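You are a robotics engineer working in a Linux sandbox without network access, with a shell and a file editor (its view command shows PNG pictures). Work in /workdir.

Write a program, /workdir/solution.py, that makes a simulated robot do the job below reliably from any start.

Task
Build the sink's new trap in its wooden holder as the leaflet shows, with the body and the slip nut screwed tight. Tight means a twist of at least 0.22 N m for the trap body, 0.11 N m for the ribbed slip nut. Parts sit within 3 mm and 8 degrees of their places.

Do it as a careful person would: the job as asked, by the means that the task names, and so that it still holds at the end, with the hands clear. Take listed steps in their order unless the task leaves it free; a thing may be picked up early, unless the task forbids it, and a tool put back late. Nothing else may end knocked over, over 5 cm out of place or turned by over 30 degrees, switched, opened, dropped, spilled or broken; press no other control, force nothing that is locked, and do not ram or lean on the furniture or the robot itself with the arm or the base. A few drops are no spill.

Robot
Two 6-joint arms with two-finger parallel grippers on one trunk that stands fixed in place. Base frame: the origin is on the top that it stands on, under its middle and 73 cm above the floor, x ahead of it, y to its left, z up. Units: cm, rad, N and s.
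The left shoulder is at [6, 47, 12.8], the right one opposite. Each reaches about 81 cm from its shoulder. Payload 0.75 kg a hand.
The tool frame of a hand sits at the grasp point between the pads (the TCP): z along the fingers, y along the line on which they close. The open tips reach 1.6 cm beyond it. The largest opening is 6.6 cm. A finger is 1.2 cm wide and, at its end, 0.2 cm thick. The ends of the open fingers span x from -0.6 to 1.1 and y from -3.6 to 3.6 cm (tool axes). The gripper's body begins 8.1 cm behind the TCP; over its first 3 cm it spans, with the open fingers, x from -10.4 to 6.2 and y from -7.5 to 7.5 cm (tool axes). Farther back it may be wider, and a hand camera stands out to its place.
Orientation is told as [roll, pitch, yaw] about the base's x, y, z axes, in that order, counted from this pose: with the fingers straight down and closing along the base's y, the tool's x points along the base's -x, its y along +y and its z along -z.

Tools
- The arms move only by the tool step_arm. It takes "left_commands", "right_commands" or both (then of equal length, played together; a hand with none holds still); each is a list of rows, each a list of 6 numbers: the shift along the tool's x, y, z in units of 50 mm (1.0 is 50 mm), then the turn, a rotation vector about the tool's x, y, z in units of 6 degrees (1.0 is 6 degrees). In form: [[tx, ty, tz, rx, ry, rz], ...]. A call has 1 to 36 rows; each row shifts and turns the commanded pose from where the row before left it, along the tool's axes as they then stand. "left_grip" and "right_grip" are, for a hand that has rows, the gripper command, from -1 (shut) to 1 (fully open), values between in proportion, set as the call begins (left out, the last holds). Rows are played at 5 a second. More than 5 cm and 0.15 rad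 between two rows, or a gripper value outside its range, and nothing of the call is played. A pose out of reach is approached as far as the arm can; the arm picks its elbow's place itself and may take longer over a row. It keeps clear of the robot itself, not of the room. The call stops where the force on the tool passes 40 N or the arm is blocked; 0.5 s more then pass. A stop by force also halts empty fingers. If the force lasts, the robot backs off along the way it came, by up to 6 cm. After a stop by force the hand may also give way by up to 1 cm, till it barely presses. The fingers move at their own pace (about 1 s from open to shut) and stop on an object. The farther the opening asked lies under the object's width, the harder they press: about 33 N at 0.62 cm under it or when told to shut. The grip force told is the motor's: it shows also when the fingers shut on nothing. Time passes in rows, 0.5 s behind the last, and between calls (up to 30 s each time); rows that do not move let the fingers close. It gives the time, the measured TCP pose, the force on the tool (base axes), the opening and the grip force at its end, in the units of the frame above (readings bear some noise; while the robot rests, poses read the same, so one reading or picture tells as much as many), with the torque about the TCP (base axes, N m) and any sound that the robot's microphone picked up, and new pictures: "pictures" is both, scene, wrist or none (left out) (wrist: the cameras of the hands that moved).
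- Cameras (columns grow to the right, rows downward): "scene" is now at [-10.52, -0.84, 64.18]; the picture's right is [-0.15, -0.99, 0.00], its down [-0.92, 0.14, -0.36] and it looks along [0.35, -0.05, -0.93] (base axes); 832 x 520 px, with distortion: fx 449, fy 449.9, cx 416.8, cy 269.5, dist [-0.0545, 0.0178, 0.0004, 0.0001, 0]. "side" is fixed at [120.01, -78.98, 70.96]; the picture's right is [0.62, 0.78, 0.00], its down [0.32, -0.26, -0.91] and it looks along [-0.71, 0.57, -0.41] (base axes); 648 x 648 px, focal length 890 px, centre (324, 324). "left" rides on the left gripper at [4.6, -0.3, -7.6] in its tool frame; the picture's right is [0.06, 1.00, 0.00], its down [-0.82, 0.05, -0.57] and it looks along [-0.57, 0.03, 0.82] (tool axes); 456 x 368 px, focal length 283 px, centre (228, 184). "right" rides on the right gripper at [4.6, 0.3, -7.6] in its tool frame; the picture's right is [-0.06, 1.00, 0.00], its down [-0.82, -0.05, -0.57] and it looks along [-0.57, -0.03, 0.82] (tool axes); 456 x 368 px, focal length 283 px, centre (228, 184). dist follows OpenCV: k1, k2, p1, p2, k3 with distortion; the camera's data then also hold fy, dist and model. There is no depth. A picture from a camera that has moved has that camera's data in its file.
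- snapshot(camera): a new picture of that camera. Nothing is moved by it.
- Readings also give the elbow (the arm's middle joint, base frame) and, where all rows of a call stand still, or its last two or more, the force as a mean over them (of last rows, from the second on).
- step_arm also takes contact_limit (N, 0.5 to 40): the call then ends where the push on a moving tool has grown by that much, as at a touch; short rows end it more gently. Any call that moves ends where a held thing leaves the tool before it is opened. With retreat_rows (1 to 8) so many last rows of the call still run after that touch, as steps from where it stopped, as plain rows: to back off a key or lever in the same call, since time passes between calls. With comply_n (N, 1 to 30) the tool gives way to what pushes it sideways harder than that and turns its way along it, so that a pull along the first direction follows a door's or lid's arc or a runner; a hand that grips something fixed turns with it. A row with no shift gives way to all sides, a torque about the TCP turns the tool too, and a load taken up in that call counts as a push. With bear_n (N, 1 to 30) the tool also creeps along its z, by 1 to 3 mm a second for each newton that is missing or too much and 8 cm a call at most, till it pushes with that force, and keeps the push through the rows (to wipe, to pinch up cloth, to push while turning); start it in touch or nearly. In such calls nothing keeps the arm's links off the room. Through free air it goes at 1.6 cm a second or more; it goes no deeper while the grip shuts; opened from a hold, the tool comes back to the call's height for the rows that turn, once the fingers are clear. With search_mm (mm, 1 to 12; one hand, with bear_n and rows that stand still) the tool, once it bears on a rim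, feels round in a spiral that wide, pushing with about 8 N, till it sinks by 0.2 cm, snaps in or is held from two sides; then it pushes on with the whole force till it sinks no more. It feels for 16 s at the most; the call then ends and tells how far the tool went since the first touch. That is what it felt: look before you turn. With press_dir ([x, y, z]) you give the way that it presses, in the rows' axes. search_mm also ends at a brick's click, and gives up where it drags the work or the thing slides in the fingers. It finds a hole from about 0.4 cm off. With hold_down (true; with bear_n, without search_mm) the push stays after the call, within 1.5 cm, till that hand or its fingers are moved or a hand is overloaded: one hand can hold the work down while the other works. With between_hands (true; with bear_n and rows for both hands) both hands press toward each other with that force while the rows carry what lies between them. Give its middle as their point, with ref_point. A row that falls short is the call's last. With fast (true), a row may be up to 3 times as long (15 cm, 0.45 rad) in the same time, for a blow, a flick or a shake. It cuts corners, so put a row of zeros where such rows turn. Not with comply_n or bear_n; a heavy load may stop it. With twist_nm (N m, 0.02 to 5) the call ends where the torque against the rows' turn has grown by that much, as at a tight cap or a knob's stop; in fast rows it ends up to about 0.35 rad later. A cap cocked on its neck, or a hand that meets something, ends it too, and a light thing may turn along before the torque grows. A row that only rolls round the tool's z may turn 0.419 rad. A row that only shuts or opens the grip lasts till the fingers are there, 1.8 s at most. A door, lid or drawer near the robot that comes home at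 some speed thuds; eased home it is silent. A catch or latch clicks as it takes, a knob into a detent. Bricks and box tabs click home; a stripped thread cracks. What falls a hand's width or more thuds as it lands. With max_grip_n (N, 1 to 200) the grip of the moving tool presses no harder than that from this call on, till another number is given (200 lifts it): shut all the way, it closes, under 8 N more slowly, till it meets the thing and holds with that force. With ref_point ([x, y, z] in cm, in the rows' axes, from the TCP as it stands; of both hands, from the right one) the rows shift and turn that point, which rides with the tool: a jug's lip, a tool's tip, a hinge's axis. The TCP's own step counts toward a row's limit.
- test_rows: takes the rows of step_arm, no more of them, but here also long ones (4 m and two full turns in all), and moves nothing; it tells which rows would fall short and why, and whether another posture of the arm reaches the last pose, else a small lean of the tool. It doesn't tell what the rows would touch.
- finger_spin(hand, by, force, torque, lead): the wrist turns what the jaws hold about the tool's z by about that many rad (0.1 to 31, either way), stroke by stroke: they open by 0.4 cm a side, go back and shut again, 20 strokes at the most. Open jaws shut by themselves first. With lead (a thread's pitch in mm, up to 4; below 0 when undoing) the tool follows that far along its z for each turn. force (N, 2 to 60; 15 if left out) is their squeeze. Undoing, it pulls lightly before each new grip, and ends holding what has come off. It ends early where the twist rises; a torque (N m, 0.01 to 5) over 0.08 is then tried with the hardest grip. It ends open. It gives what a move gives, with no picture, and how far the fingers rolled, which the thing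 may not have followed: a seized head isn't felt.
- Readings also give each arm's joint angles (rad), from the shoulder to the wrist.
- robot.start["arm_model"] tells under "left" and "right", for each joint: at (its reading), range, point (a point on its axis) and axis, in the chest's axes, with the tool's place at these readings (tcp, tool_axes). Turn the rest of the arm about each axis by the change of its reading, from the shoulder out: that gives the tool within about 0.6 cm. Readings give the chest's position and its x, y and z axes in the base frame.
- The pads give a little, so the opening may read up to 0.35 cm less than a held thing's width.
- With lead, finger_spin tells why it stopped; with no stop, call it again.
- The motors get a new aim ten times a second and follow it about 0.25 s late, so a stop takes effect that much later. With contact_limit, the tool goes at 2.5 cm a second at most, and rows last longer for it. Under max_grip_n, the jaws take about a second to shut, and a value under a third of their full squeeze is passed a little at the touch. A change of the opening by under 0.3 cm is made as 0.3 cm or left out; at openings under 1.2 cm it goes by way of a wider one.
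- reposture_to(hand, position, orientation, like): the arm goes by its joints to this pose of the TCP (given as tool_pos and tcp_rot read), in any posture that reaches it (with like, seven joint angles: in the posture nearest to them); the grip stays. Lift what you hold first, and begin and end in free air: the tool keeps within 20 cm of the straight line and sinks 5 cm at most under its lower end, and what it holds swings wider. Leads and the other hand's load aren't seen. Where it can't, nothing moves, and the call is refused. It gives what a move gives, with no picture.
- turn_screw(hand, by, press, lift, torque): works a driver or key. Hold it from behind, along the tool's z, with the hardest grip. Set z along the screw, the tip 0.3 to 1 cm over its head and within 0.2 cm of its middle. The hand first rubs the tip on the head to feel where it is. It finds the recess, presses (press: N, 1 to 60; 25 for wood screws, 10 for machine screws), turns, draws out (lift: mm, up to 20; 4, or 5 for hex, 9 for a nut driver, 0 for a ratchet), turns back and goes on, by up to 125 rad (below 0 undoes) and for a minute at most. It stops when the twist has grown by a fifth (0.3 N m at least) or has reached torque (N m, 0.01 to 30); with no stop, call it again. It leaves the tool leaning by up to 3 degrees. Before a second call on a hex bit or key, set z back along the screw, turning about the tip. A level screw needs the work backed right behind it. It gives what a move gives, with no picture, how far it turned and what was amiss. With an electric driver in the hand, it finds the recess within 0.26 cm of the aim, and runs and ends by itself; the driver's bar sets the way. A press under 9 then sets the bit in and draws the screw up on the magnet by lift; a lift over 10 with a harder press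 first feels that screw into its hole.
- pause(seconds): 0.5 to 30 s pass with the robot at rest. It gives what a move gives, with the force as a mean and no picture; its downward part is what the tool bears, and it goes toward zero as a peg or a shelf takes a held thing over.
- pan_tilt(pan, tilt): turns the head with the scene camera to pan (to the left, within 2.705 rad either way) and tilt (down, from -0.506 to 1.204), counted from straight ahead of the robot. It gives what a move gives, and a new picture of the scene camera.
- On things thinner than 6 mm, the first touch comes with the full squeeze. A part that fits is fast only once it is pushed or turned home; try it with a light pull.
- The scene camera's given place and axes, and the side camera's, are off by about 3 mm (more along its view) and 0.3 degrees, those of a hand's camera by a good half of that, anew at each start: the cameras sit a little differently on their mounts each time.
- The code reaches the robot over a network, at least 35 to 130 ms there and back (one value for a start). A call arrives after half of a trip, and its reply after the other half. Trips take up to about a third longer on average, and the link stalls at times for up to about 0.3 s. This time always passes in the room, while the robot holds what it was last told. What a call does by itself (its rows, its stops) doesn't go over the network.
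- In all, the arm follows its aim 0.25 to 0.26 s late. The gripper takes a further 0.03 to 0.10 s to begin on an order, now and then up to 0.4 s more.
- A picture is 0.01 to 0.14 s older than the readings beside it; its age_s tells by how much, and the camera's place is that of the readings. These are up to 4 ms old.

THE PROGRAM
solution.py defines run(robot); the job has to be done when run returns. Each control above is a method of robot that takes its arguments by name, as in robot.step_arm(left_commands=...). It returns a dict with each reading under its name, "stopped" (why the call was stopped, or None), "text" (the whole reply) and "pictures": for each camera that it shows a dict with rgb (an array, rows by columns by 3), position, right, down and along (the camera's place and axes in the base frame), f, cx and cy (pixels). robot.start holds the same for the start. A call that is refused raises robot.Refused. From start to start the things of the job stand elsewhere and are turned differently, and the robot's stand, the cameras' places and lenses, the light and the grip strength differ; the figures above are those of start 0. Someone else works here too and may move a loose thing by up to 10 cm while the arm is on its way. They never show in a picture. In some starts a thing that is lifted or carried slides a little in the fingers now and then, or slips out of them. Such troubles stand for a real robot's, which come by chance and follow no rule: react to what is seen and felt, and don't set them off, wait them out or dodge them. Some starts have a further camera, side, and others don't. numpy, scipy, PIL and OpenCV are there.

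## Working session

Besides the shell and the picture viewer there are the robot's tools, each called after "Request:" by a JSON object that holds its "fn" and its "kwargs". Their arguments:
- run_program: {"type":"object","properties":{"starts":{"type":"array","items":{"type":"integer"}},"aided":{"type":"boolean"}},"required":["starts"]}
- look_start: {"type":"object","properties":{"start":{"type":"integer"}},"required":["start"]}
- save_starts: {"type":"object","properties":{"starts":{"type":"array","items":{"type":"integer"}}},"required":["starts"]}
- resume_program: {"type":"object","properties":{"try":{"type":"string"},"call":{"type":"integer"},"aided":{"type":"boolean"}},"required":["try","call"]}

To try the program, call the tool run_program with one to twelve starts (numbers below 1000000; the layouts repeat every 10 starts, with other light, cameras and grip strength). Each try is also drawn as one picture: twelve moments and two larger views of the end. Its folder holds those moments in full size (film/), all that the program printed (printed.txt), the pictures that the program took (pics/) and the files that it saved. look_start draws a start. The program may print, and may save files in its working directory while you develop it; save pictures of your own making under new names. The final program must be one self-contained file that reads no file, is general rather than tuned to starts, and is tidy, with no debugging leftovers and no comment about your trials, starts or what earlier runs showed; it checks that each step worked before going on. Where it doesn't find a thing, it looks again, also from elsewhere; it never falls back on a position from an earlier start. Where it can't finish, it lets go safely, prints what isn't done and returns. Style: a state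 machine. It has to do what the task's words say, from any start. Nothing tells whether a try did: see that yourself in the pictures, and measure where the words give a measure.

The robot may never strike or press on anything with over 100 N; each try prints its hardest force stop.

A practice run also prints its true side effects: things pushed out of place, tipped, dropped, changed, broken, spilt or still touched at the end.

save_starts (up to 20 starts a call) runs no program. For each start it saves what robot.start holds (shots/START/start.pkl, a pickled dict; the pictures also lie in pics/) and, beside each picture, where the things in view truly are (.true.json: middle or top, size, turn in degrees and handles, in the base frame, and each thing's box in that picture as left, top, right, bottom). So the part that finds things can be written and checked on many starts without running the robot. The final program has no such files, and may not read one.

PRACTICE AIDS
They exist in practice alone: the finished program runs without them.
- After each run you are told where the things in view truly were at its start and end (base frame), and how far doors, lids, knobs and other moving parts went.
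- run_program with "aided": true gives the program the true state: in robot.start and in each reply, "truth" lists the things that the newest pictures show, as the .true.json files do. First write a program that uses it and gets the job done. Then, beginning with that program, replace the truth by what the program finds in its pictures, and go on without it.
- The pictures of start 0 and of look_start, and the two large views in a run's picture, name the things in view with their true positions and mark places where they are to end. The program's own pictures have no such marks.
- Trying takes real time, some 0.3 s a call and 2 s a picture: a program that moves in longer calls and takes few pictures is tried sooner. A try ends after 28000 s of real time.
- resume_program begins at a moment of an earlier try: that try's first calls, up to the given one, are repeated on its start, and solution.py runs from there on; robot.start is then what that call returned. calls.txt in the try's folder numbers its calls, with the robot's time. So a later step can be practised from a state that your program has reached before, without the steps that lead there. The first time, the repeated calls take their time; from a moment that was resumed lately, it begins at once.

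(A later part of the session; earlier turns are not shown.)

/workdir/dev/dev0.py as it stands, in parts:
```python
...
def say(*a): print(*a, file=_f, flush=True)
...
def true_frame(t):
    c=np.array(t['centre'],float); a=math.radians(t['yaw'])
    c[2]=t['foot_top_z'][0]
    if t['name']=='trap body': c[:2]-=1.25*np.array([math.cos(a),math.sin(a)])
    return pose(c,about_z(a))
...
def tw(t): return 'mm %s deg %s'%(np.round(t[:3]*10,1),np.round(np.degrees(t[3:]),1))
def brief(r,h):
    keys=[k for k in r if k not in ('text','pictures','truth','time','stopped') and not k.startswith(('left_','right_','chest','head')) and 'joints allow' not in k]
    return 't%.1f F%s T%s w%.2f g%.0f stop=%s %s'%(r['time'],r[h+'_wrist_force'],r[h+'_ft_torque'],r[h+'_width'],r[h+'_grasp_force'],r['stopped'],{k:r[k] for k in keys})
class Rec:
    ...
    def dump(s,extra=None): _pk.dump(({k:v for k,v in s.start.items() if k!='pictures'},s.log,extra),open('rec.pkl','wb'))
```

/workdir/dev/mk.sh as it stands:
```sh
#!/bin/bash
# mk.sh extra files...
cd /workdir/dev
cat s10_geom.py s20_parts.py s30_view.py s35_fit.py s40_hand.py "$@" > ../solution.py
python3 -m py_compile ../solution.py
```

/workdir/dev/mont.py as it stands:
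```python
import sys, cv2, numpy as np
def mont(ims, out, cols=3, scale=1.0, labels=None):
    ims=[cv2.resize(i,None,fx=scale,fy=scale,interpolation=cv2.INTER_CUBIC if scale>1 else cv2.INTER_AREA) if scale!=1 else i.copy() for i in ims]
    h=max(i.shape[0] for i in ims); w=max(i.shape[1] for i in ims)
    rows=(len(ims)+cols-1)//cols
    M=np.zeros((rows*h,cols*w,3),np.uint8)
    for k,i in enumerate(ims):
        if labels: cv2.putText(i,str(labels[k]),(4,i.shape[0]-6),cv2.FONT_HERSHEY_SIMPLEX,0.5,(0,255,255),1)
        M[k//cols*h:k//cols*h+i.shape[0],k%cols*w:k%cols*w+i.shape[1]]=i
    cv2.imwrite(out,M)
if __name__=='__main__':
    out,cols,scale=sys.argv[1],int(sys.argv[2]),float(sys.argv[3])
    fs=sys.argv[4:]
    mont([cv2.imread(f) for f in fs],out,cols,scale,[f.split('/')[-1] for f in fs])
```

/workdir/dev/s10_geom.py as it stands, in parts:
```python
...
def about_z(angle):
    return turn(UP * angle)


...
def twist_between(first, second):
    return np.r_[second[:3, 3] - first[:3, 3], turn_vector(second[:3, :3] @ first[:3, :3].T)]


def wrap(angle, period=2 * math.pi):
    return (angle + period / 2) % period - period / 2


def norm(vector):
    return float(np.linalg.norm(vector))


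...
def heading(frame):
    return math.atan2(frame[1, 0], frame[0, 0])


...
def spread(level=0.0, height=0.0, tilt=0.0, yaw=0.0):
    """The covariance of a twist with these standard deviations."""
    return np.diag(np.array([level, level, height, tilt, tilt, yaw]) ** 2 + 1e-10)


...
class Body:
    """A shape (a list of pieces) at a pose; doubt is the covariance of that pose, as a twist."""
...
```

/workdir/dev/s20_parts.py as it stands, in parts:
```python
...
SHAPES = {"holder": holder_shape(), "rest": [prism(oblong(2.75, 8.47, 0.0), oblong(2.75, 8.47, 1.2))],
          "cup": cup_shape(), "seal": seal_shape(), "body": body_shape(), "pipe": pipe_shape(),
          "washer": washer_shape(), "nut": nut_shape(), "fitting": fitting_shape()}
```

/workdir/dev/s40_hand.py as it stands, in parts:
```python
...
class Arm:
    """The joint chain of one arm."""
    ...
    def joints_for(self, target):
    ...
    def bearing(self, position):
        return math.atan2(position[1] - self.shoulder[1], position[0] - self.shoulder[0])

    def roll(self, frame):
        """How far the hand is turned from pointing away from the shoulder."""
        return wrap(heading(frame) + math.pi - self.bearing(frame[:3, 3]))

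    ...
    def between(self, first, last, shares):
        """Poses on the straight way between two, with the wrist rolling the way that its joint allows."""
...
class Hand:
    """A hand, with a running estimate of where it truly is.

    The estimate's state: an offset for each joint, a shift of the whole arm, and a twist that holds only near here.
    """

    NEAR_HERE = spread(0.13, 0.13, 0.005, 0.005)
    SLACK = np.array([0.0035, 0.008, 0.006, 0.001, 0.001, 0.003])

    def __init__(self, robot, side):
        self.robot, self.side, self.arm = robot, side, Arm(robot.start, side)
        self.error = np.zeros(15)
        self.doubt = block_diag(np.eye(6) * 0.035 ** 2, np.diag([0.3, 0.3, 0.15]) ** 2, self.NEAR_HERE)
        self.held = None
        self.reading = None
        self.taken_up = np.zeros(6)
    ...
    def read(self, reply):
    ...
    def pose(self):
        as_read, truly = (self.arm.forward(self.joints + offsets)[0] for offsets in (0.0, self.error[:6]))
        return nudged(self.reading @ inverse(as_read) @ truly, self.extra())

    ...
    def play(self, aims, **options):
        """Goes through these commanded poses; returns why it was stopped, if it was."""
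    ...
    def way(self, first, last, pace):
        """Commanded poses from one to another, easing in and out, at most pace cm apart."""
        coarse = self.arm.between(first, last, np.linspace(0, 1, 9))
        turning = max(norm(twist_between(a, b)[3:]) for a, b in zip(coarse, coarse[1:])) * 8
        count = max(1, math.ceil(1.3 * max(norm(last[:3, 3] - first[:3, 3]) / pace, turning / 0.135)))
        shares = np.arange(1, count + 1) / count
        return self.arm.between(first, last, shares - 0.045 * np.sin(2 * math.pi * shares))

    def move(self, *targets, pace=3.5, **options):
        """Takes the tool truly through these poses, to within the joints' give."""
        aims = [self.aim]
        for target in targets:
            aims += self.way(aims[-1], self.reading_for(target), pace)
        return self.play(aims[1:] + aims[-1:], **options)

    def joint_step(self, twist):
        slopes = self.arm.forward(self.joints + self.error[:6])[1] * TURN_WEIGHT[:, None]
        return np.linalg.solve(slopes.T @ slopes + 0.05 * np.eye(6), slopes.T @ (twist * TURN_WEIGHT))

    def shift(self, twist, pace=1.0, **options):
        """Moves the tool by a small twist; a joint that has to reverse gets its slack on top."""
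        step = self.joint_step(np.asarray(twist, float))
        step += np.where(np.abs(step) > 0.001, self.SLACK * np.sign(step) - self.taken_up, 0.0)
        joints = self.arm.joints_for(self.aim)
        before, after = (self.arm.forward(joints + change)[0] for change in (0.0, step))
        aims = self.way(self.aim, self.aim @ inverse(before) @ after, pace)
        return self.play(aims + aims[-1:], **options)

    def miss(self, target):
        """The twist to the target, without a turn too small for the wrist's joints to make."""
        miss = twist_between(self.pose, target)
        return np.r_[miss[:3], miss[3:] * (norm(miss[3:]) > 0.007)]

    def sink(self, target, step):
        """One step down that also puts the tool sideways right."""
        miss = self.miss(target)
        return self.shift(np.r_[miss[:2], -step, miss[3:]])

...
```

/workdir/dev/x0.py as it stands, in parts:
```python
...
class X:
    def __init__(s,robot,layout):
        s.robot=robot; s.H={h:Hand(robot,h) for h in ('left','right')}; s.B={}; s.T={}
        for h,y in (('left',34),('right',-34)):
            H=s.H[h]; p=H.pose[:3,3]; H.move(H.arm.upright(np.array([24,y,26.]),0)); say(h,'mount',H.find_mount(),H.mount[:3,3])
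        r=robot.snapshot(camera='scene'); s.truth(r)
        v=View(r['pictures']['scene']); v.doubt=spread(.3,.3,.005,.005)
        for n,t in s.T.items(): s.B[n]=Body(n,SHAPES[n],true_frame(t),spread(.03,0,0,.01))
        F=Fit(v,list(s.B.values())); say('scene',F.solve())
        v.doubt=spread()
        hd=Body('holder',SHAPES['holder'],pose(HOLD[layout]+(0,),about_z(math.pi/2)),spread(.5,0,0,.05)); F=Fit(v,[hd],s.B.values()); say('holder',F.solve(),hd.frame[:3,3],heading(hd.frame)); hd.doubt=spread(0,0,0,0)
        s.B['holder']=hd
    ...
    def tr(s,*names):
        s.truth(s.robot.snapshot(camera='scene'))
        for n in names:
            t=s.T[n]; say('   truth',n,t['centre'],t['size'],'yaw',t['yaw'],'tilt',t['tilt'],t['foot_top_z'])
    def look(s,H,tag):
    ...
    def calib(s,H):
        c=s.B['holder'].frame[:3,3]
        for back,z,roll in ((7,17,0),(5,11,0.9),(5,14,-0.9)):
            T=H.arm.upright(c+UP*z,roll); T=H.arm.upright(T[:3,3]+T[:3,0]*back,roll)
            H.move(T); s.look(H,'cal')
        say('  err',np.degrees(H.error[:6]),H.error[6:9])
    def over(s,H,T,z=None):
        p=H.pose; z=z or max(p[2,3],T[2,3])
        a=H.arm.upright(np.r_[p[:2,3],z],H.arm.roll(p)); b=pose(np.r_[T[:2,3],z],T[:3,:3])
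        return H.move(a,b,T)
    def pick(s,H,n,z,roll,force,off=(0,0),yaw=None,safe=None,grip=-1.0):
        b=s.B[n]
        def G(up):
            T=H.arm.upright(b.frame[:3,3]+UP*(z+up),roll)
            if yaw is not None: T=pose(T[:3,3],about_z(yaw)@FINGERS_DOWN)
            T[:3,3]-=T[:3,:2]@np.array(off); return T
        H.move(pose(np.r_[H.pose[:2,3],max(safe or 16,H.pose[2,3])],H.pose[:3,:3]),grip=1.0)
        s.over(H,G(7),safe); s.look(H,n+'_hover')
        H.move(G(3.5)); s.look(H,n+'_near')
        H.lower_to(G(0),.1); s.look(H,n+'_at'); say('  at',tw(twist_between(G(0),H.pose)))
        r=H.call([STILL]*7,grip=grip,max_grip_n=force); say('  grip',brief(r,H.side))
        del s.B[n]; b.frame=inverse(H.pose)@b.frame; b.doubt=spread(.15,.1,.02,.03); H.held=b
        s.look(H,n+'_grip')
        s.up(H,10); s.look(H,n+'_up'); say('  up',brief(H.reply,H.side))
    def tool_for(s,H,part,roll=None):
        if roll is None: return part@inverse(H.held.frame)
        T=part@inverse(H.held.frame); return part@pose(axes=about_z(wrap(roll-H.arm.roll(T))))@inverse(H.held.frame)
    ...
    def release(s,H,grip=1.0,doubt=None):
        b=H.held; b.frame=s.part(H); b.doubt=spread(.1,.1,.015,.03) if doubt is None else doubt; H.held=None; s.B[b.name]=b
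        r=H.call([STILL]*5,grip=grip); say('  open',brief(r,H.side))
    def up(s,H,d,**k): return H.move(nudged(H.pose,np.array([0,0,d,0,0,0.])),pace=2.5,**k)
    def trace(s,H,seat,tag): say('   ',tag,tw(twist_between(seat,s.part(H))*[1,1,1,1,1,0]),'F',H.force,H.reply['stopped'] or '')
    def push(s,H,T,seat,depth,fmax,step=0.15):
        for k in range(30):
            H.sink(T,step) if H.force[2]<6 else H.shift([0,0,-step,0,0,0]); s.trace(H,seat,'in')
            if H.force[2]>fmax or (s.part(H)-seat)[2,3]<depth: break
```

```bash
cd /workdir/dev; python3 - <<'E'
p='s40_hand.py'; s=open(p).read()
s=s.replace("SLACK = np.array([0.0035, 0.008, 0.006, 0.001, 0.001, 0.003])","SLACK = np.array([0.0035, 0.0, 0.005, 0.0, 0.0, 0.0])")
i=s.index('    def miss(self')
s=s[:i]+'''    def sink(self, target, step, turning=False):
        """One step down that also puts the tool sideways right. The wrist's joints are too coarse for fine turns."""
        miss = twist_between(self.pose, target)
        return self.shift(np.r_[0.75 * miss[:2], -step, 0.75 * miss[3:] * (turning or norm(miss[3:]) > 0.03)])

    def lower_to(self, target, within=0.06):
        """Comes straight down to the target in shrinking steps, so that no joint has to reverse on the way."""
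        for _ in range(10):
            miss = twist_between(self.pose, target)
            left, lined_up = -miss[2], norm(miss[:2]) < within
            if left < (0.12 if lined_up else -0.1):
                break
            step = 0.6 * left if left > 0.6 or not lined_up else left
            if self.sink(target, max(0.1, step), turning=left > 0.8):
                break
        return twist_between(self.pose, target)


'''
open(p,'w').write(s)
p='x0.py'; s=open(p).read()
s+='''    def save(s,tag):
        H={h:{k:v for k,v in vars(H).items() if k not in ('robot','arm','held','reply')} for h,H in s.H.items()}
        pk=lambda b:b and (b.name,b.frame,b.doubt)
        _pk.dump((s.start,H,{h:pk(H.held) for h,H in s.H.items()},[pk(b) for b in s.B.values()],s.T),open(tag+'.pkl','wb'))
        say('CHECKPOINT',tag,s.robot.pause(seconds=0.5)['time'])
    @staticmethod
    def load(robot,path):
        s=X.__new__(X); s.robot=robot; s.start,HH,held,B,s.T=_pk.load(open('/workdir/runs/'+path+'.pkl','rb')); s.H={}
        mk=lambda t:t and Body(t[0],SHAPES[t[0]],t[1],t[2])
        s.B={t[0]:mk(t) for t in B}
        for h in HH:
            H=s.H[h]=Hand.__new__(Hand); vars(H).update(HH[h]); H.robot=robot; H.arm=Arm(s.start,h); H.held=mk(held[h]); H.read(robot.start)
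        return s
'''
s=s.replace("s.robot=robot; s.H={h:Hand","s.start={k:v for k,v in robot.start.items() if k!='pictures'}; s.robot=robot; s.H={h:Hand")
open(p,'w').write(s)
E
cat > e1.py <<'E'
def run(robot):
    x=X(robot,7); H=x.H['right']; x.calib(H); hd=x.B['holder']
    x.pick(H,'cup',6.0,0.0,200,off=(0.25,0))
    seat=hd.frame@pose((0,0,0.56))
    def tgt(up):
        c=[x.tool_for(H,seat@pose((0,0,up),about_z(k*math.pi/3))) for k in range(6)]
        return min(c,key=lambda T:abs(H.arm.roll(T)))
    x.over(H,tgt(4.5),17); x.look(H,'cup_over')
    H.lower_to(tgt(1.8)); x.trace(H,seat,'low')
    x.push(H,tgt(0),seat,-1,9,0.3)
    x.release(H); x.up(H,5); x.look(H,'cup_left'); say('cup',tw(twist_between(seat,x.B['cup'].frame)))
    x.up(H,5); x.save('cup')
    seal(x,H)
def seal(x,H):
    rest=x.B.get('rest'); a=heading(rest.frame)
    yaw=min([a+math.pi/2,a-math.pi/2],key=lambda y:abs(wrap(y-H.arm.bearing(rest.frame[:3,3]))))
    x.pick(H,'seal',1.1,0,200,off=(0.35,0),yaw=yaw,grip=5.2/3.3-1); x.tr('seal')
    seat=x.B['cup'].frame@pose((0,0,4.6))
    tgt=lambda up:x.tool_for(H,seat@pose((0,0,up)),0.0)
    x.over(H,tgt(4.5),17); x.look(H,'seal_over'); seat=x.B['cup'].frame@pose((0,0,4.6))
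    H.lower_to(tgt(1.9)); x.trace(H,seat,'low'); x.look(H,'seal_pre'); x.tr('seal'); x.save('seal_pre')
    for d in (1.4,1.0):
        x.push(H,tgt(0),seat,d,9); x.look(H,'seal_in'); x.tr('seal')
    x.release(H); x.look(H,'seal_open'); x.up(H,5); x.look(H,'seal_left')
    x.tr('cup','seal')
E
./mk.sh dev0.py x0.py e1.py; cat > last.sh <<'E'
#!/bin/bash
cd /workdir/runs; d=$(ls -d */ | tail -1); echo $d; awk "/$1/{f=1} f" $d/log.txt | grep -v "${2:-zzzz}" | cut -c1-${3:-170}; cat $d/printed.txt | tail -5
E
chmod +x last.sh
```

```text
(no output)
```

Request:
{"fn": "run_program", "kwargs": {"starts": [7], "aided": true}}

```text
start 7: the program ran to its end; ended at 92 s after 79 calls; force stops 0; side effects: none; picture: runs/014_start7/film.png
truly, at the start (base frame, cm): trap cup middle [24.9, -27.8, 3.0], turned -67.0 degrees; black seal middle [15.0, -29.1, 1.4], turned 81.0 degrees; inlet pipe middle [16.8, -19.4, 3.8], turned -154.0 degrees; red washer middle [27.6, -0.7, 0.4], turned 39.0 degrees; steel waste fitting middle [24.5, 18.7, 2.0], turned 140.0 degrees; trap body middle [1.1, -12.8, 3.4], turned 167.0 degrees; ribbed slip nut middle [5.7, 27.2, 1.2], turned 89.0 degrees; seal rest middle [15.0, -29.1, 0.6], turned 81.0 degrees
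truly, at the end (base frame, cm): trap cup middle [14.0, -4.9, 3.6], turned -30.0 degrees; black seal middle [15.1, -28.5, 1.4], turned 82.0 degrees; inlet pipe middle [16.8, -19.4, 3.8], turned -154.0 degrees; red washer middle [27.6, -0.7, 0.4], turned 39.0 degrees; steel waste fitting middle [24.5, 18.7, 2.0], turned 140.0 degrees; trap body middle [1.1, -12.8, 3.4], turned 167.0 degrees; ribbed slip nut middle [5.7, 27.2, 1.2], turned 89.0 degrees; seal rest middle [15.0, -29.2, 0.6], turned 81.0 degrees; trap leaflet middle [-17.7, 3.1, 13.3], turned 95.0 degrees
```

```bash
/workdir/dev/last.sh cup_over
```

```text
014_start7/
  look 12 cup_over q0.79 washer 0.93/14 fitting 0.64/91 nut 0.86/83 holder 0.86/106 hand chg mm [-0.1 -0.2  0. ] deg [ 0.   0.1 -0.1] 1.3s
    low mm [-0.5 -2.5 16.3] deg [-0.2 -0.4 -0. ] F [-1.2 -4.2 -0.9] 
    in mm [-0.4 -1.  12.9] deg [-0.3 -0.5 -0. ] F [-1.8 -5.9 -0.4] 
    in mm [-0.2  0.2 10.7] deg [-0.2 -0.4 -0. ] F [ 0.3 -2.   0.5] 
    in mm [0.1 1.4 8.8] deg [-0.1 -0.3 -0. ] F [-0.5 -0.6  2.5] 
    in mm [-0.2  1.2  6. ] deg [-0.  -0.1 -0. ] F [0.8 1.1 1.5] 
    in mm [-0.4  0.8  3.1] deg [ 0.  0. -0.] F [-0.1  1.1  1.7] 
    in mm [-0.2  0.8  0.8] deg [ 0.  0. -0.] F [ 0.7 -0.1  3.5] 
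    in mm [-0.1  0.7  0.4] deg [ 0.2 -0.  -0. ] F [ 1.1  1.6 11.1] 
  open t50.9 F[0.9, 1.0, 0.1] T[-0.03, 0.02, -0.01] w6.60 g0 stop=None {}
  look 13 cup_left q0.87 fitting 0.63/83 nut 0.83/54 holder 0.91/242 cup 0.92/205 hand chg mm [0.  0.1 0. ] deg [-0. -0.  0.] 1.2s
cup mm [-0.3  0.7  0.8] deg [  -0.     0.2 -119.9]
CHECKPOINT cup 55.1
  look 14 seal_hover q0.88 seal 0.87/285 pipe 0.84/45 rest 0.92/72 hand chg mm [0.6 0.  0.1] deg [-0.1 -0.1 -0.1] 1.2s
  look 15 seal_near q0.77 seal 0.82/366 pipe 0.50/26 rest 0.66/94 hand chg mm [-0.1  0.2 -0. ] deg [-0.   0.1 -0.1] 0.7s
  look 16 seal_at q0.71 seal 0.74/507 rest 0.60/140 hand chg mm [-0.1  0.2 -0.1] deg [ 0.  -0.1  0. ] 0.6s
  at mm [-0.6 -0.9 -1.4] deg [-0.4 -0.1  0.3]
  grip t71.1 F[-2.2, -1.9, 0.8] T[-0.06, -0.02, -0.03] w5.22 g1 stop=None {}
  held 17 seal q0.43 443 in tool [ 0.09 -0.03  1.57] axis [ 1.18 -0.14] chg mm [-1.4 -0.2  6.1] deg [-0.1 -1.2 -0. ]
  look 18 seal_grip q0.56 rest 0.56/158 hand chg mm [0.1 0.  0.2] deg [-0.  0.  0.] 0.8s
  held 19 seal q0.03 435 in tool [ 0.15 -0.09  1.57] axis [ 1.26 -0.11] chg mm [ 0.7 -0.6 -0. ] deg [ 0.  -0.1 -0. ]
  look 20 seal_up q0.77 pipe 0.78/67 rest 0.76/67 hand chg mm [ 0.  -0.1  0. ] deg [-0.1 -0.  -0.1] 1.2s
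  up t73.4 F[0.9, 0.2, -3.1] T[0.04, 0.0, 0.1] w5.20 g0 stop=None {}
   truth seal [15.1, -28.5, 1.4] [5.7, 5.7, 0.4] yaw 82.0 tilt 0 [1.2, 1.6]
  held 21 seal q0.14 434 in tool [0.33 0.13 1.65] axis [ 1.24 -0.55] chg mm [1.7 2.1 0.9] deg [-0.4  0.   0. ]
  look 22 seal_over q0.87 fitting 0.60/86 nut 0.95/44 holder 0.95/163 cup 0.92/152 hand chg mm [ 0.2 -0.1  0. ] deg [0.1 0.1 0. ] 1.2s
    low mm [ 0.4 -0.4 18.2] deg [-0.2  0.5 -0. ] F [1.2 0.2 1.9] 
  held 23 seal q0.33 442 in tool [ 0.49 -0.    1.8 ] axis [-1.14 -3.67] chg mm [ 1.6 -1.3  1.5] deg [-3.1  2.4 -0. ]
  look 24 seal_pre q0.85 fitting 0.49/53 nut 0.94/18 holder 0.94/179 cup 0.86/191 hand chg mm [-0.2  0.1  0.1] deg [0. 0. 0.] 0.8s
   truth seal [15.1, -28.5, 1.4] [5.7, 5.7, 0.4] yaw 82.0 tilt 0 [1.2, 1.6]
CHECKPOINT seal_pre 85.3
    in mm [-0.1 -1.2 11. ] deg [-2.3 -1.2 -0. ] F [0.9 4.3 1. ] 
  held 25 seal q0.42 433 in tool [ 0.31 -0.01  1.88] axis [-0.32 -3.14] chg mm [-1.8 -0.1  0.8] deg [ 0.5 -0.8  0. ]
  look 26 seal_in q0.84 fitting 0.46/52 nut 0.70/10 holder 0.97/180 cup 0.83/208 hand chg mm [-0.1 -0.1 -0.3] deg [0. 0. 0.] 0.8s
   truth seal [15.1, -28.5, 1.4] [5.7, 5.7, 0.4] yaw 82.0 tilt 0 [1.2, 1.6]
    in mm [-0.1 -0.4  6.7] deg [-1.1 -0.1 -0. ] F [0.9 4.7 1.4] 
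  held 27 seal q0.30 424 in tool [ 0.45 -0.18  1.8 ] axis [-0.88 -2.42] chg mm [ 1.4 -1.7 -0.7] deg [0.7 0.6 0. ]
  look 28 seal_in q0.84 fitting 0.57/46 nut 0.67/9 holder 0.96/191 cup 0.79/197 hand chg mm [0.  0.1 0.2] deg [-0.  0.  0.] 0.7s
   truth seal [15.1, -28.5, 1.4] [5.7, 5.7, 0.4] yaw 82.0 tilt 0 [1.2, 1.6]
  open t90.4 F[0.6, 1.6, 0.6] T[-0.07, 0.03, 0.04] w6.60 g0 stop=None {}
  look 29 seal_open q0.64 fitting 0.55/47 nut 0.53/17 holder 0.93/223 cup 0.83/200 seal 0.34/324 hand chg mm [ 0.  0. -0.] deg [-0. -0.  0.] 0.8s
  look 30 seal_left q0.71 fitting 0.66/85 nut 0.87/79 holder 0.96/211 cup 0.93/149 seal 0.31/238 hand chg mm [ 0.1 -0.   0. ] deg [ 0.1  0.1 -0. ] 0.8s
   truth cup [14.0, -4.9, 3.6] [5.8, 5.8, 6.0] yaw -30.0 tilt 0 [0.6, 6.6]
   truth seal [15.1, -28.5, 1.4] [5.7, 5.7, 0.4] yaw 82.0 tilt 0 [1.2, 1.6]
```

```bash
cd /workdir/runs/014_start7; python3 ../../dev/mont.py /workdir/v/a.png 3 0.55 o016*.jpg o018*.jpg o020*.jpg
```

```text
(no output)
```

View /workdir/v/a.png

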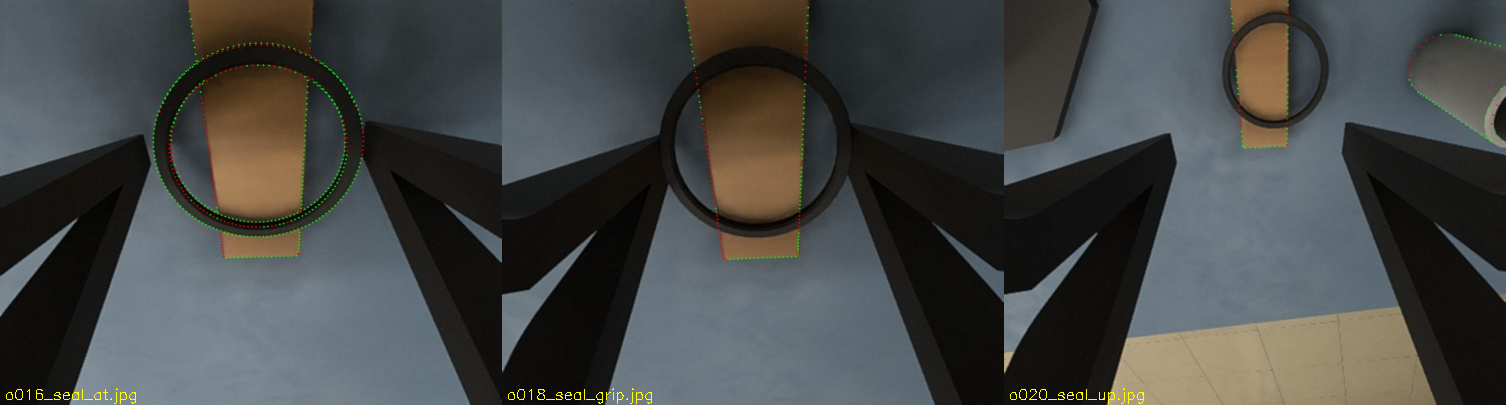

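```bash
cd /workdir/dev; grep -n " 55.1 " ../runs/014_start7/calls.txt; python3 - <<'E'
p='s40_hand.py'; s=open(p).read()
s=s.replace("def shift(self, twist, pace=1.0, **options):","def shift(self, twist, pace=0.25, **options):")
s=s.replace("return self.play(aims + aims[-1:], **options)\n\n    def sink","return self.play(aims, **options)\n\n    def sink")
s=s.replace('''        count = max(1, math.ceil(1.3 * max(norm(last[:3, 3] - first[:3, 3]) / pace, turning / 0.135)))
        shares = np.arange(1, count + 1) / count
        return self.arm.between(first, last, shares - 0.045 * np.sin(2 * math.pi * shares))''','''        count = max(1, math.ceil(1.8 * max(norm(last[:3, 3] - first[:3, 3]) / pace, turning / 0.135)))
        shares = np.arange(1, count + 1) / count
        return self.arm.between(first, last, shares - 0.125 * np.sin(2 * math.pi * shares))''')
s=s.replace("pace=3.5","pace=4.5").replace("pace=0.25","pace=0.35")
open(p,'w').write(s)
p='x0.py'; s=open(p).read()
s=s.replace("safe=None,grip=-1.0)","safe=None,grip=-1.0,pre=1.0)").replace("H.pose[:3,:3]),grip=1.0)","H.pose[:3,:3]),grip=pre)")
s=s.replace("H.move(G(3.5));","H.move(G(3.5),pace=1.5);")
s=s.replace("H.lower_to(G(0),.1); s.look","H.lower_to(G(1.),.05); s.look(H,n+'_close'); H.lower_to(G(0),.1); s.look")
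open(p,'w').write(s)
E
cat > e5.py <<'E'
def run(robot):
    x=X.load(robot,'014_start7/cup'); H=x.H['right']
    rest=x.B.get('rest'); a=heading(rest.frame)
    yaw=min([a+math.pi/2,a-math.pi/2],key=lambda y:abs(wrap(y-H.arm.bearing(rest.frame[:3,3]))))
    x.pick(H,'seal',1.45,0,200,off=(0.35,2.65),yaw=yaw,pre=1.4/3.3-1); x.tr('seal')
    seat=x.B['cup'].frame@pose((0,0,4.6))
    tgt=lambda up:x.tool_for(H,seat@pose((0,0,up)),0.0)
    x.over(H,tgt(4.5),17); x.look(H,'seal_over'); seat=x.B['cup'].frame@pose((0,0,4.6))
    H.lower_to(tgt(2.4)); x.trace(H,seat,'low'); x.look(H,'seal_pre'); x.tr('seal'); x.save('seal_pre'); seat=x.B['cup'].frame@pose((0,0,4.6))
    x.push(H,tgt(0),seat,1.2,5); x.look(H,'seal_in'); x.tr('seal')
    x.release(H,1.2/3.3-1); x.look(H,'seal_open'); x.tr('seal'); x.up(H,5); x.look(H,'seal_left')
    x.tr('cup','seal'); x.save('seal')
E
./mk.sh dev0.py x0.py e5.py
```

```text
43:43 55.1 s pause
```

Request:
{"fn": "resume_program", "kwargs": {"try": "014_start7", "call": 43, "aided": true}}

```text
start 7: the program ran to its end; ended at 107 s after 45 calls; force stops 0; side effects: none; picture: runs/015_start7/film.png
truly, at the start (base frame, cm): trap cup middle [24.9, -27.8, 3.0], turned -67.0 degrees; black seal middle [15.0, -29.1, 1.4], turned 81.0 degrees; inlet pipe middle [16.8, -19.4, 3.8], turned -154.0 degrees; red washer middle [27.6, -0.7, 0.4], turned 39.0 degrees; steel waste fitting middle [24.5, 18.7, 2.0], turned 140.0 degrees; trap body middle [1.1, -12.8, 3.4], turned 167.0 degrees; ribbed slip nut middle [5.7, 27.2, 1.2], turned 89.0 degrees; seal rest middle [15.0, -29.1, 0.6], turned 81.0 degrees
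truly, at the end (base frame, cm): trap cup middle [14.0, -5.0, 3.6], turned -30.0 degrees; black seal middle [14.0, -5.0, 5.4], turned 172.0 degrees; inlet pipe middle [16.8, -19.4, 3.8], turned -154.0 degrees; red washer middle [27.6, -0.7, 0.4], turned 39.0 degrees; steel waste fitting middle [24.5, 18.7, 2.0], turned 140.0 degrees; trap body middle [1.1, -12.8, 3.4], turned 167.0 degrees; ribbed slip nut middle [5.7, 27.2, 1.2], turned 89.0 degrees; seal rest middle [15.0, -29.2, 0.6], turned 81.0 degrees; trap leaflet middle [-17.7, 3.1, 13.3], turned 95.0 degrees
```

```bash
/workdir/dev/last.sh .
```

```text
015_start7/
  look 1 seal_hover q0.77 seal 0.86/249 pipe 0.57/21 rest 0.58/81 hand chg mm [ 0.4 -0.3  0. ] deg [-0.1  0.  -0.1] 1.2s
  look 2 seal_near q0.80 seal 0.90/276 rest 0.50/94 hand chg mm [-0.   0.3 -0.2] deg [-0.1  0.1 -0.1] 0.7s
  look 3 seal_close q0.74 seal 0.78/297 rest 0.58/66 hand chg mm [0.1 0.1 0.2] deg [-0.1  0.1  0.1] 0.7s
  look 4 seal_at q0.74 seal 0.75/306 rest 0.74/66 hand chg mm [-0.   0.1  0.1] deg [-0.   0.   0.1] 1.2s
  at mm [-0.3 -0.4  0.1] deg [-0.2 -0.1 -0.1]
  grip t77.0 F[-1.5, 0.3, 3.0] T[0.02, -0.02, -0.08] w0.30 g32 stop=None {}
  held 5 seal q0.73 248 in tool [0.32 2.66 1.31] axis [ 1.02 -3.04] chg mm [ 0.1 -1.2 -0.2] deg [-2.7 -1.   0. ]
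  look 6 seal_grip q0.72 rest 0.72/72 hand chg mm [0.  0.1 0. ] deg [ 0. -0.  0.] 0.8s
  held 7 seal q0.74 250 in tool [0.33 2.67 1.34] axis [ 1.39 -3.42] chg mm [0.  0.  0.3] deg [-0.4 -0.4 -0. ]
  look 8 seal_up q0.63 pipe 0.54/24 rest 0.67/69 hand chg mm [0.6 0.2 0.3] deg [ 0.  -0.1 -0. ] 1.2s
  up t79.6 F[-0.3, -0.5, -3.1] T[0.04, -0.02, -0.03] w0.30 g32 stop=None {}
   truth seal [14.9, -29.5, 11.1] [5.7, 5.7, 0.4] yaw 82.0 tilt 2 [10.8, 11.4]
  held 9 seal q0.67 249 in tool [0.32 2.67 1.36] axis [ 1.4  -2.86] chg mm [-0.   0.   0.2] deg [ 0.6 -0.   0. ]
  look 10 seal_over q0.84 washer 0.83/58 holder 0.86/105 cup 0.82/117 hand chg mm [-0.3 -0.2 -0.3] deg [0.1 0.  0.1] 1.3s
    low mm [-0.4 -0.1 24.3] deg [-0.3  0.2 -0. ] F [-0.4  0.6  1.7] 
  held 11 seal q0.70 248 in tool [0.32 2.67 1.39] axis [ 1.48 -2.59] chg mm [ 0.  -0.   0.3] deg [ 0.3 -0.1 -0. ]
  look 12 seal_pre q0.88 washer 0.86/43 holder 0.92/98 cup 0.85/119 hand chg mm [0.2 0.1 0.2] deg [-0.1 -0.   0. ] 0.8s
   truth seal [14.0, -5.0, 7.8] [5.7, 5.7, 0.4] yaw 173.0 tilt 2 [7.5, 8.2]
CHECKPOINT seal_pre 94.3
    in mm [-0.2 -0.2 22.5] deg [ 0.1  0.  -0. ] F [-0.5 -0.8  1.7] 
    in mm [ 0.1  0.3 21.4] deg [ 0.1  0.  -0. ] F [-0.2 -0.4  1.9] 
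    in mm [-0.2  0.8 19.7] deg [ 0.1  0.1 -0. ] F [-0.1  1.8  2.2] 
    in mm [-0.2  0.2 18.9] deg [ 0.1  0.1 -0. ] F [0.7 1.5 2.5] 
    in mm [-0.5 -0.9 16.3] deg [ 0.1  0.  -0. ] F [0.2 2.6 1.9] 
    in mm [-0.5 -0.5 15.7] deg [ 0.1  0.1 -0. ] F [ 1.  -0.2  2. ] 
    in mm [-0.4  0.1 14.6] deg [ 0.1  0.1 -0. ] F [-0.2  0.6  2.7] 
    in mm [ 0.1  0.4 14.5] deg [ 0.2  0.4 -0. ] F [0.5 2.1 5.5] 
  held 13 seal q0.73 246 in tool [0.32 2.67 1.41] axis [ 0.82 -2.33] chg mm [-0.   0.   0.2] deg [ 0.3  0.7 -0. ]
  look 14 seal_in q0.68 washer 0.80/41 holder 0.80/90 cup 0.55/127 hand chg mm [-0.1 -0.3 -0. ] deg [ 0.  -0.1 -0. ] 0.9s
   truth seal [14.0, -4.9, 6.9] [5.7, 5.7, 0.4] yaw 173.0 tilt 2 [6.5, 7.2]
  open t103.8 F[1.6, 2.0, 3.0] T[-0.09, 0.0, 0.04] w1.18 g0 stop=None {}
  look 15 seal_open q0.54 washer 0.88/24 fitting 0.50/16 holder 0.91/119 cup 0.67/113 seal 0.31/279 hand chg mm [-0.  -0.  -0.1] deg [ 0.   0.1 -0. ] 0.9s
   truth seal [14.0, -4.9, 5.4] [5.7, 5.7, 0.4] yaw 173.0 tilt 0 [5.2, 5.6]
  look 16 seal_left q0.59 washer 0.82/38 fitting 0.55/40 holder 0.90/133 cup 0.34/86 seal 0.46/215 hand chg mm [0.1 0.7 0.3] deg [ 0.   0.1 -0. ] 0.8s
   truth cup [14.0, -5.0, 3.6] [5.8, 5.8, 6.0] yaw -30.0 tilt 0 [0.6, 6.6]
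   truth seal [14.0, -5.0, 5.4] [5.7, 5.7, 0.4] yaw 172.0 tilt 0 [5.2, 5.6]
CHECKPOINT seal 107.4
```

```bash
cd /workdir/dev; grep -n " 107.4 " ../runs/015_start7/calls.txt; cat > e6.py <<'E'
def run(robot):
    x=X.load(robot,'015_start7/seal'); H=x.H['right']
    x.B['seal'].frame=x.B['cup'].frame@pose((0,0,4.6))
    x.up(H,5)
    x.pick(H,'body',6.5,-1.2,200,off=(0.0,0),safe=19)
    seat=x.B['cup'].frame@pose((0,0,4.6))
    tgt=lambda up:x.tool_for(H,seat@pose((0,0,up)),0.0)
    T=tgt(4.5); T[:3,3]+=T[:3,0]*5
    x.over(H,T,19); x.look(H,'body_back'); seat=x.B['cup'].frame@pose((0,0,4.6))
    H.move(tgt(6),tgt(4.5),pace=2); x.look(H,'body_over')
    H.lower_to(tgt(2.0)); x.trace(H,seat,'low'); x.look(H,'body_pre')
    x.push(H,tgt(0),seat,-1,7,0.2); x.look(H,'body_in'); x.tr('body','seal'); x.save('body_in')
    for k in range(3):
        r=H.read(robot.finger_spin(hand='right',by=6.0,force=30,torque=0.3,lead=3)); H.aim=H.reading
        say(brief(r,'right')); say(r['text'][-400:]); x.tr('body','seal','cup')
E
./mk.sh dev0.py x0.py e6.py
```

```text
88:88 107.4 s pause
```

Request:
{"fn": "resume_program", "kwargs": {"try": "015_start7", "call": 88, "aided": true}}

```text
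start 7: the program ran to its end; ended at 170 s after 54 calls; force stops 0; side effects: none; picture: runs/016_start7/film.png
truly, at the start (base frame, cm): trap cup middle [24.9, -27.8, 3.0], turned -67.0 degrees; black seal middle [15.0, -29.1, 1.4], turned 81.0 degrees; inlet pipe middle [16.8, -19.4, 3.8], turned -154.0 degrees; red washer middle [27.6, -0.7, 0.4], turned 39.0 degrees; steel waste fitting middle [24.5, 18.7, 2.0], turned 140.0 degrees; trap body middle [1.1, -12.8, 3.4], turned 167.0 degrees; ribbed slip nut middle [5.7, 27.2, 1.2], turned 89.0 degrees; seal rest middle [15.0, -29.1, 0.6], turned 81.0 degrees
truly, at the end (base frame, cm): trap cup middle [14.0, -5.0, 3.6], turned -30.0 degrees; black seal middle [14.0, -5.0, 5.4], turned 172.0 degrees; inlet pipe middle [16.8, -19.4, 3.8], turned -154.0 degrees; red washer middle [27.6, -0.7, 0.4], turned 39.0 degrees; steel waste fitting middle [24.5, 18.7, 2.0], turned 140.0 degrees; trap body middle [-3.2, -21.5, 3.4], turned 175.0 degrees; ribbed slip nut middle [5.7, 27.2, 1.2], turned 89.0 degrees; seal rest middle [15.0, -29.2, 0.6], turned 81.0 degrees; trap leaflet middle [-17.7, 3.1, 13.3], turned 95.0 degrees
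```

```bash
/workdir/dev/last.sh . "^right_\|^chest\|^head\|^left_" 330
```

```text
016_start7/
  look 1 body_hover q0.76 washer 0.84/63 fitting 0.60/67 body 0.82/195 holder 0.69/329 cup 0.88/138 seal 0.75/91 hand chg mm [ 0.  -0.2  0.3] deg [-0.3 -0.3 -0. ] 0.9s
  look 2 body_near q0.56 washer 0.73/56 fitting 0.73/22 body 0.01/227 holder 0.66/348 cup 0.86/153 seal 0.84/101 hand chg mm [-0.5  0.3  0.3] deg [-0.1  0.1 -0.1] 1.2s
  look 3 body_close q0.51 washer 0.70/20 body 0.02/281 holder 0.68/352 cup 0.80/134 seal 0.81/105 hand chg mm [-0.3  0.1  0. ] deg [-0. -0. -0.] 0.6s
  look 4 body_at q0.48 washer 0.56/9 body 0.01/300 holder 0.71/341 cup 0.77/111 seal 0.72/106 hand chg mm [ 0.2  0.1 -0.1] deg [ 0.  0. -0.] 0.7s
  at mm [-0.5  0.2  0.9] deg [0.1 0.1 0.1]
  grip t130.1 F[-0.4, 0.7, 1.7] T[-0.06, 0.05, 0.08] w0.00 g23 stop=None {}
  held 5 body q0.05 192 in tool [-0.01  0.01  6.51] axis [-1.38 -0.02] chg mm [-1.2 -0.3 -0.2] deg [-0.   1.2  0. ]
  look 6 body_grip q0.00  hand chg mm [0. 0. 0.] deg [-0.  0. -0.] 0.7s
  held 7 body q0.04 180 in tool [-0.14  0.01  6.47] axis [-3.52  0.17] chg mm [-1.3  0.  -0.4] deg [ 0.2  2.1 -0. ]
  look 8 body_up q0.85 rest 0.85/53 hand chg mm [ 0.4  0.7 -0.2] deg [ 0.1 -0.   0.1] 1.1s
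  up t132.7 F[0.4, -0.3, -3.1] T[0.08, 0.04, 0.04] w0.00 g24 stop=None {}
  held 9 body q0.21 191 in tool [-0.01 -0.03  6.57] axis [-2.52  0.83] chg mm [ 1.3 -0.5  0.9] deg [ 0.7 -1.  -0. ]
  look 10 body_back q0.64 holder 0.64/74 hand chg mm [-0.1  0.  -0.2] deg [-0.  0. -0.] 0.7s
  held 11 body q0.12 195 in tool [0.22 0.15 6.58] axis [-0.19  1.77] chg mm [2.3 1.8 0.1] deg [ 0.9 -2.3  0.1]
  look 12 body_over q0.75 washer 0.78/89 holder 0.80/35 cup 0.68/41 seal 0.72/76 hand chg mm [0.5 0.1 0.4] deg [-0.   0.1 -0. ] 1.3s
    low mm [ 0.2 -0.9 20.4] deg [-0.2 -0.2 -0. ] F [-1.  -6.  -1.4] 
  held 13 body q0.25 194 in tool [0.3  0.25 6.61] axis [0.87 2.17] chg mm [0.8 1.  0.3] deg [ 0.4 -1.1 -0.1]
  look 14 body_pre q0.83 washer 0.87/67 holder 0.86/44 cup 0.48/29 seal 1.00/32 hand chg mm [-0.1 -0.  -0.1] deg [ 0.   0.1 -0. ] 0.8s
    in mm [-0.3  0.1 18. ] deg [ 1.   0.5 -0. ] F [-2.4 -5.8 -1.2] 
    in mm [ 0.8  2.9 17. ] deg [ 1.2  1.2 -0. ] F [-0.5 -0.3  1.1] 
    in mm [ 0.3  1.6 14.8] deg [ 1.   1.1 -0. ] F [-0.1  1.8  2. ] 
    in mm [ 0.5  1.8 12.9] deg [ 1.1  1.2 -0. ] F [0.5 0.6 1.9] 
    in mm [ 0.5  2.3 11.4] deg [ 1.2  1.3 -0. ] F [-0.1  1.   2.9] 
    in mm [0.5 1.4 9.4] deg [ 1.1  1.2 -0. ] F [1.4 1.7 1.8] 
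    in mm [0.3 0.9 7.2] deg [ 1.1  1.2 -0. ] F [0.  0.4 1.9] 
    in mm [0.5 1.1 5.3] deg [ 1.1  1.1 -0. ] F [ 0.2 -0.4  1.7] 
    in mm [0.9 1.1 3.9] deg [ 1.1  1.2 -0. ] F [0.7 1.  1.5] 
    in mm [0.9 1.5 0.7] deg [ 1.   1.1 -0. ] F [-1.   0.4  2.2] 
    in mm [ 0.8  1.9 -0.7] deg [ 1.2  1.3 -0. ] F [-0.4  1.2  2.4] 
    in mm [ 0.8  1.6 -2.8] deg [ 1.1  1.2 -0. ] F [0.1 0.7 2. ] 
    in mm [ 0.6  0.9 -5.8] deg [ 1.   1.1 -0. ] F [-0.2  1.1  3. ] 
    in mm [ 0.5  1.  -6.7] deg [ 1.   1.1 -0. ] F [-0.1  0.6  1.9] 
    in mm [ 0.9  1.4 -9.1] deg [ 1.1  1.2 -0. ] F [-0.3  2.2  2. ] 
    in mm [  0.8   1.7 -10.2] deg [ 1.2  1.3 -0. ] F [0.8 0.6 2. ] 
  held 15 body q0.26 195 in tool [0.35 0.3  6.65] axis [3.85 2.44] chg mm [0.5 0.5 0.4] deg [ 0.3 -3.  -0. ]
  look 16 body_in q0.81 washer 0.78/59 holder 0.85/85 cup 0.56/32 seal 1.00/40 hand chg mm [ 0.  -0.4 -0.2] deg [ 0. -0. -0.] 0.8s
   truth body [-3.2, -21.5, 3.4] [8.2, 5.7, 6.8] yaw 175.0 tilt 0 [0.0, 6.8]
   truth seal [14.0, -5.0, 5.4] [5.7, 5.7, 0.4] yaw 172.0 tilt 0 [5.2, 5.6]
CHECKPOINT body_in 163.7
t165.8 F[-0.3, 0.3, 2.1] T[-0.05, 0.02, -0.03] w0.00 g23 stop=the jaws are shut, and hold nothing {'fingers rolled': 0.0, 'strokes': 0}
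.61, 2.11]
fingers rolled: 0.0
strokes: 0
stopped: the jaws are shut, and hold nothing
   truth body [-3.2, -21.5, 3.4] [8.2, 5.7, 6.8] yaw 175.0 tilt 0 [0.0, 6.8]
   truth seal [14.0, -5.0, 5.4] [5.7, 5.7, 0.4] yaw 172.0 tilt 0 [5.2, 5.6]
   truth cup [14.0, -5.0, 3.6] [5.8, 5.8, 6.0] yaw -30.0 tilt 0 [0.6, 6.6]
t168.0 F[-0.1, -1.5, 1.2] T[0.01, 0.02, 0.01] w0.00 g23 stop=the jaws are shut, and hold nothing {'fingers rolled': 0.0, 'strokes': 0}
 -0.68, 1.34]
fingers rolled: 0.0
strokes: 0
stopped: the jaws are shut, and hold nothing
   truth body [-3.2, -21.5, 3.4] [8.2, 5.7, 6.8] yaw 175.0 tilt 0 [0.0, 6.8]
   truth seal [14.0, -5.0, 5.4] [5.7, 5.7, 0.4] yaw 172.0 tilt 0 [5.2, 5.6]
   truth cup [14.0, -5.0, 3.6] [5.8, 5.8, 6.0] yaw -30.0 tilt 0 [0.6, 6.6]
t170.2 F[-0.7, -0.9, 0.7] T[-0.03, 0.03, 0.0] w0.00 g24 stop=the jaws are shut, and hold nothing {'fingers rolled': 0.0, 'strokes': 0}
7, -1.06, 1.11]
fingers rolled: 0.0
strokes: 0
stopped: the jaws are shut, and hold nothing
   truth body [-3.2, -21.5, 3.4] [8.2, 5.7, 6.8] yaw 175.0 tilt 0 [0.0, 6.8]
   truth seal [14.0, -5.0, 5.4] [5.7, 5.7, 0.4] yaw 172.0 tilt 0 [5.2, 5.6]
   truth cup [14.0, -5.0, 3.6] [5.8, 5.8, 6.0] yaw -30.0 tilt 0 [0.6, 6.6]
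```

```bash
cd /workdir/dev; grep -n " 163.7 " ../runs/016_start7/calls.txt; cat > tr.py <<'E'
_shift=Hand.shift
def _sh(self,twist,*a,**k):
    q0=self.joints.copy(); c0=self.arm.joints_for(self.aim); want=self.joint_step(np.asarray(twist,float)); p0=self.pose
    r=_shift(self,twist,*a,**k); c1=self.arm.joints_for(self.aim); R=about_z(-self.arm.bearing(p0[:3,3]))
    f=lambda x:' '.join('%3.0f'%(v*1e3) for v in x[[0,1,2,4]])
    say('      sh want',np.round(R@np.asarray(twist[:3])*10,1),'got',np.round(R@(self.pose-p0)[:3,3]*10,1),'| dq',f(want),'| cmd',f(c1-c0),'| moved',f(self.joints-q0),'| lag',f(c1-self.joints))
    return r
Hand.shift=_sh
E
python3 - <<'E'
s=open('e6.py').read()
s=s.replace("x=X.load(robot,'015_start7/seal'); H=x.H['right']","x=X.load(robot,'016_start7/body_in'); H=x.H['right']; H.held=None; x.tr('body'); x.B['body']=Body('body',SHAPES['body'],true_frame(x.T['trap body'] if 'trap body' in x.T else x.T['body']),spread(.2,0,0,.05))")
s=s.replace("x.up(H,5)","x.up(H,8)").replace("-1.2,200","-1.5,200")
open('e6.py','w').write(s)
E
./mk.sh dev0.py tr.py x0.py e6.py
```

```text
136:136 163.7 s pause
```

Request:
{"fn": "resume_program", "kwargs": {"try": "016_start7", "call": 136, "aided": true}}

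```text
start 7: the program ran to its end; ended at 367 s after 46 calls; force stops 0; side effects: none; picture: runs/017_start7/film.png
truly, at the start (base frame, cm): trap cup middle [24.9, -27.8, 3.0], turned -67.0 degrees; black seal middle [15.0, -29.1, 1.4], turned 81.0 degrees; inlet pipe middle [16.8, -19.4, 3.8], turned -154.0 degrees; red washer middle [27.6, -0.7, 0.4], turned 39.0 degrees; steel waste fitting middle [24.5, 18.7, 2.0], turned 140.0 degrees; trap body middle [1.1, -12.8, 3.4], turned 167.0 degrees; ribbed slip nut middle [5.7, 27.2, 1.2], turned 89.0 degrees; seal rest middle [15.0, -29.1, 0.6], turned 81.0 degrees
truly, at the end (base frame, cm): trap cup middle [14.0, -5.0, 3.6], turned -33.0 degrees; black seal middle [14.0, -4.9, 5.4], turned 169.0 degrees; inlet pipe middle [16.8, -19.4, 3.8], turned -154.0 degrees; red washer middle [27.6, -0.7, 0.4], turned 39.0 degrees; steel waste fitting middle [24.5, 18.7, 2.0], turned 140.0 degrees; trap body middle [13.2, -6.0, 9.2], turned -129.0 degrees; ribbed slip nut middle [5.7, 27.2, 1.2], turned 89.0 degrees; seal rest middle [15.0, -29.2, 0.6], turned 81.0 degrees; trap leaflet middle [-17.7, 3.1, 13.3], turned 95.0 degrees
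```

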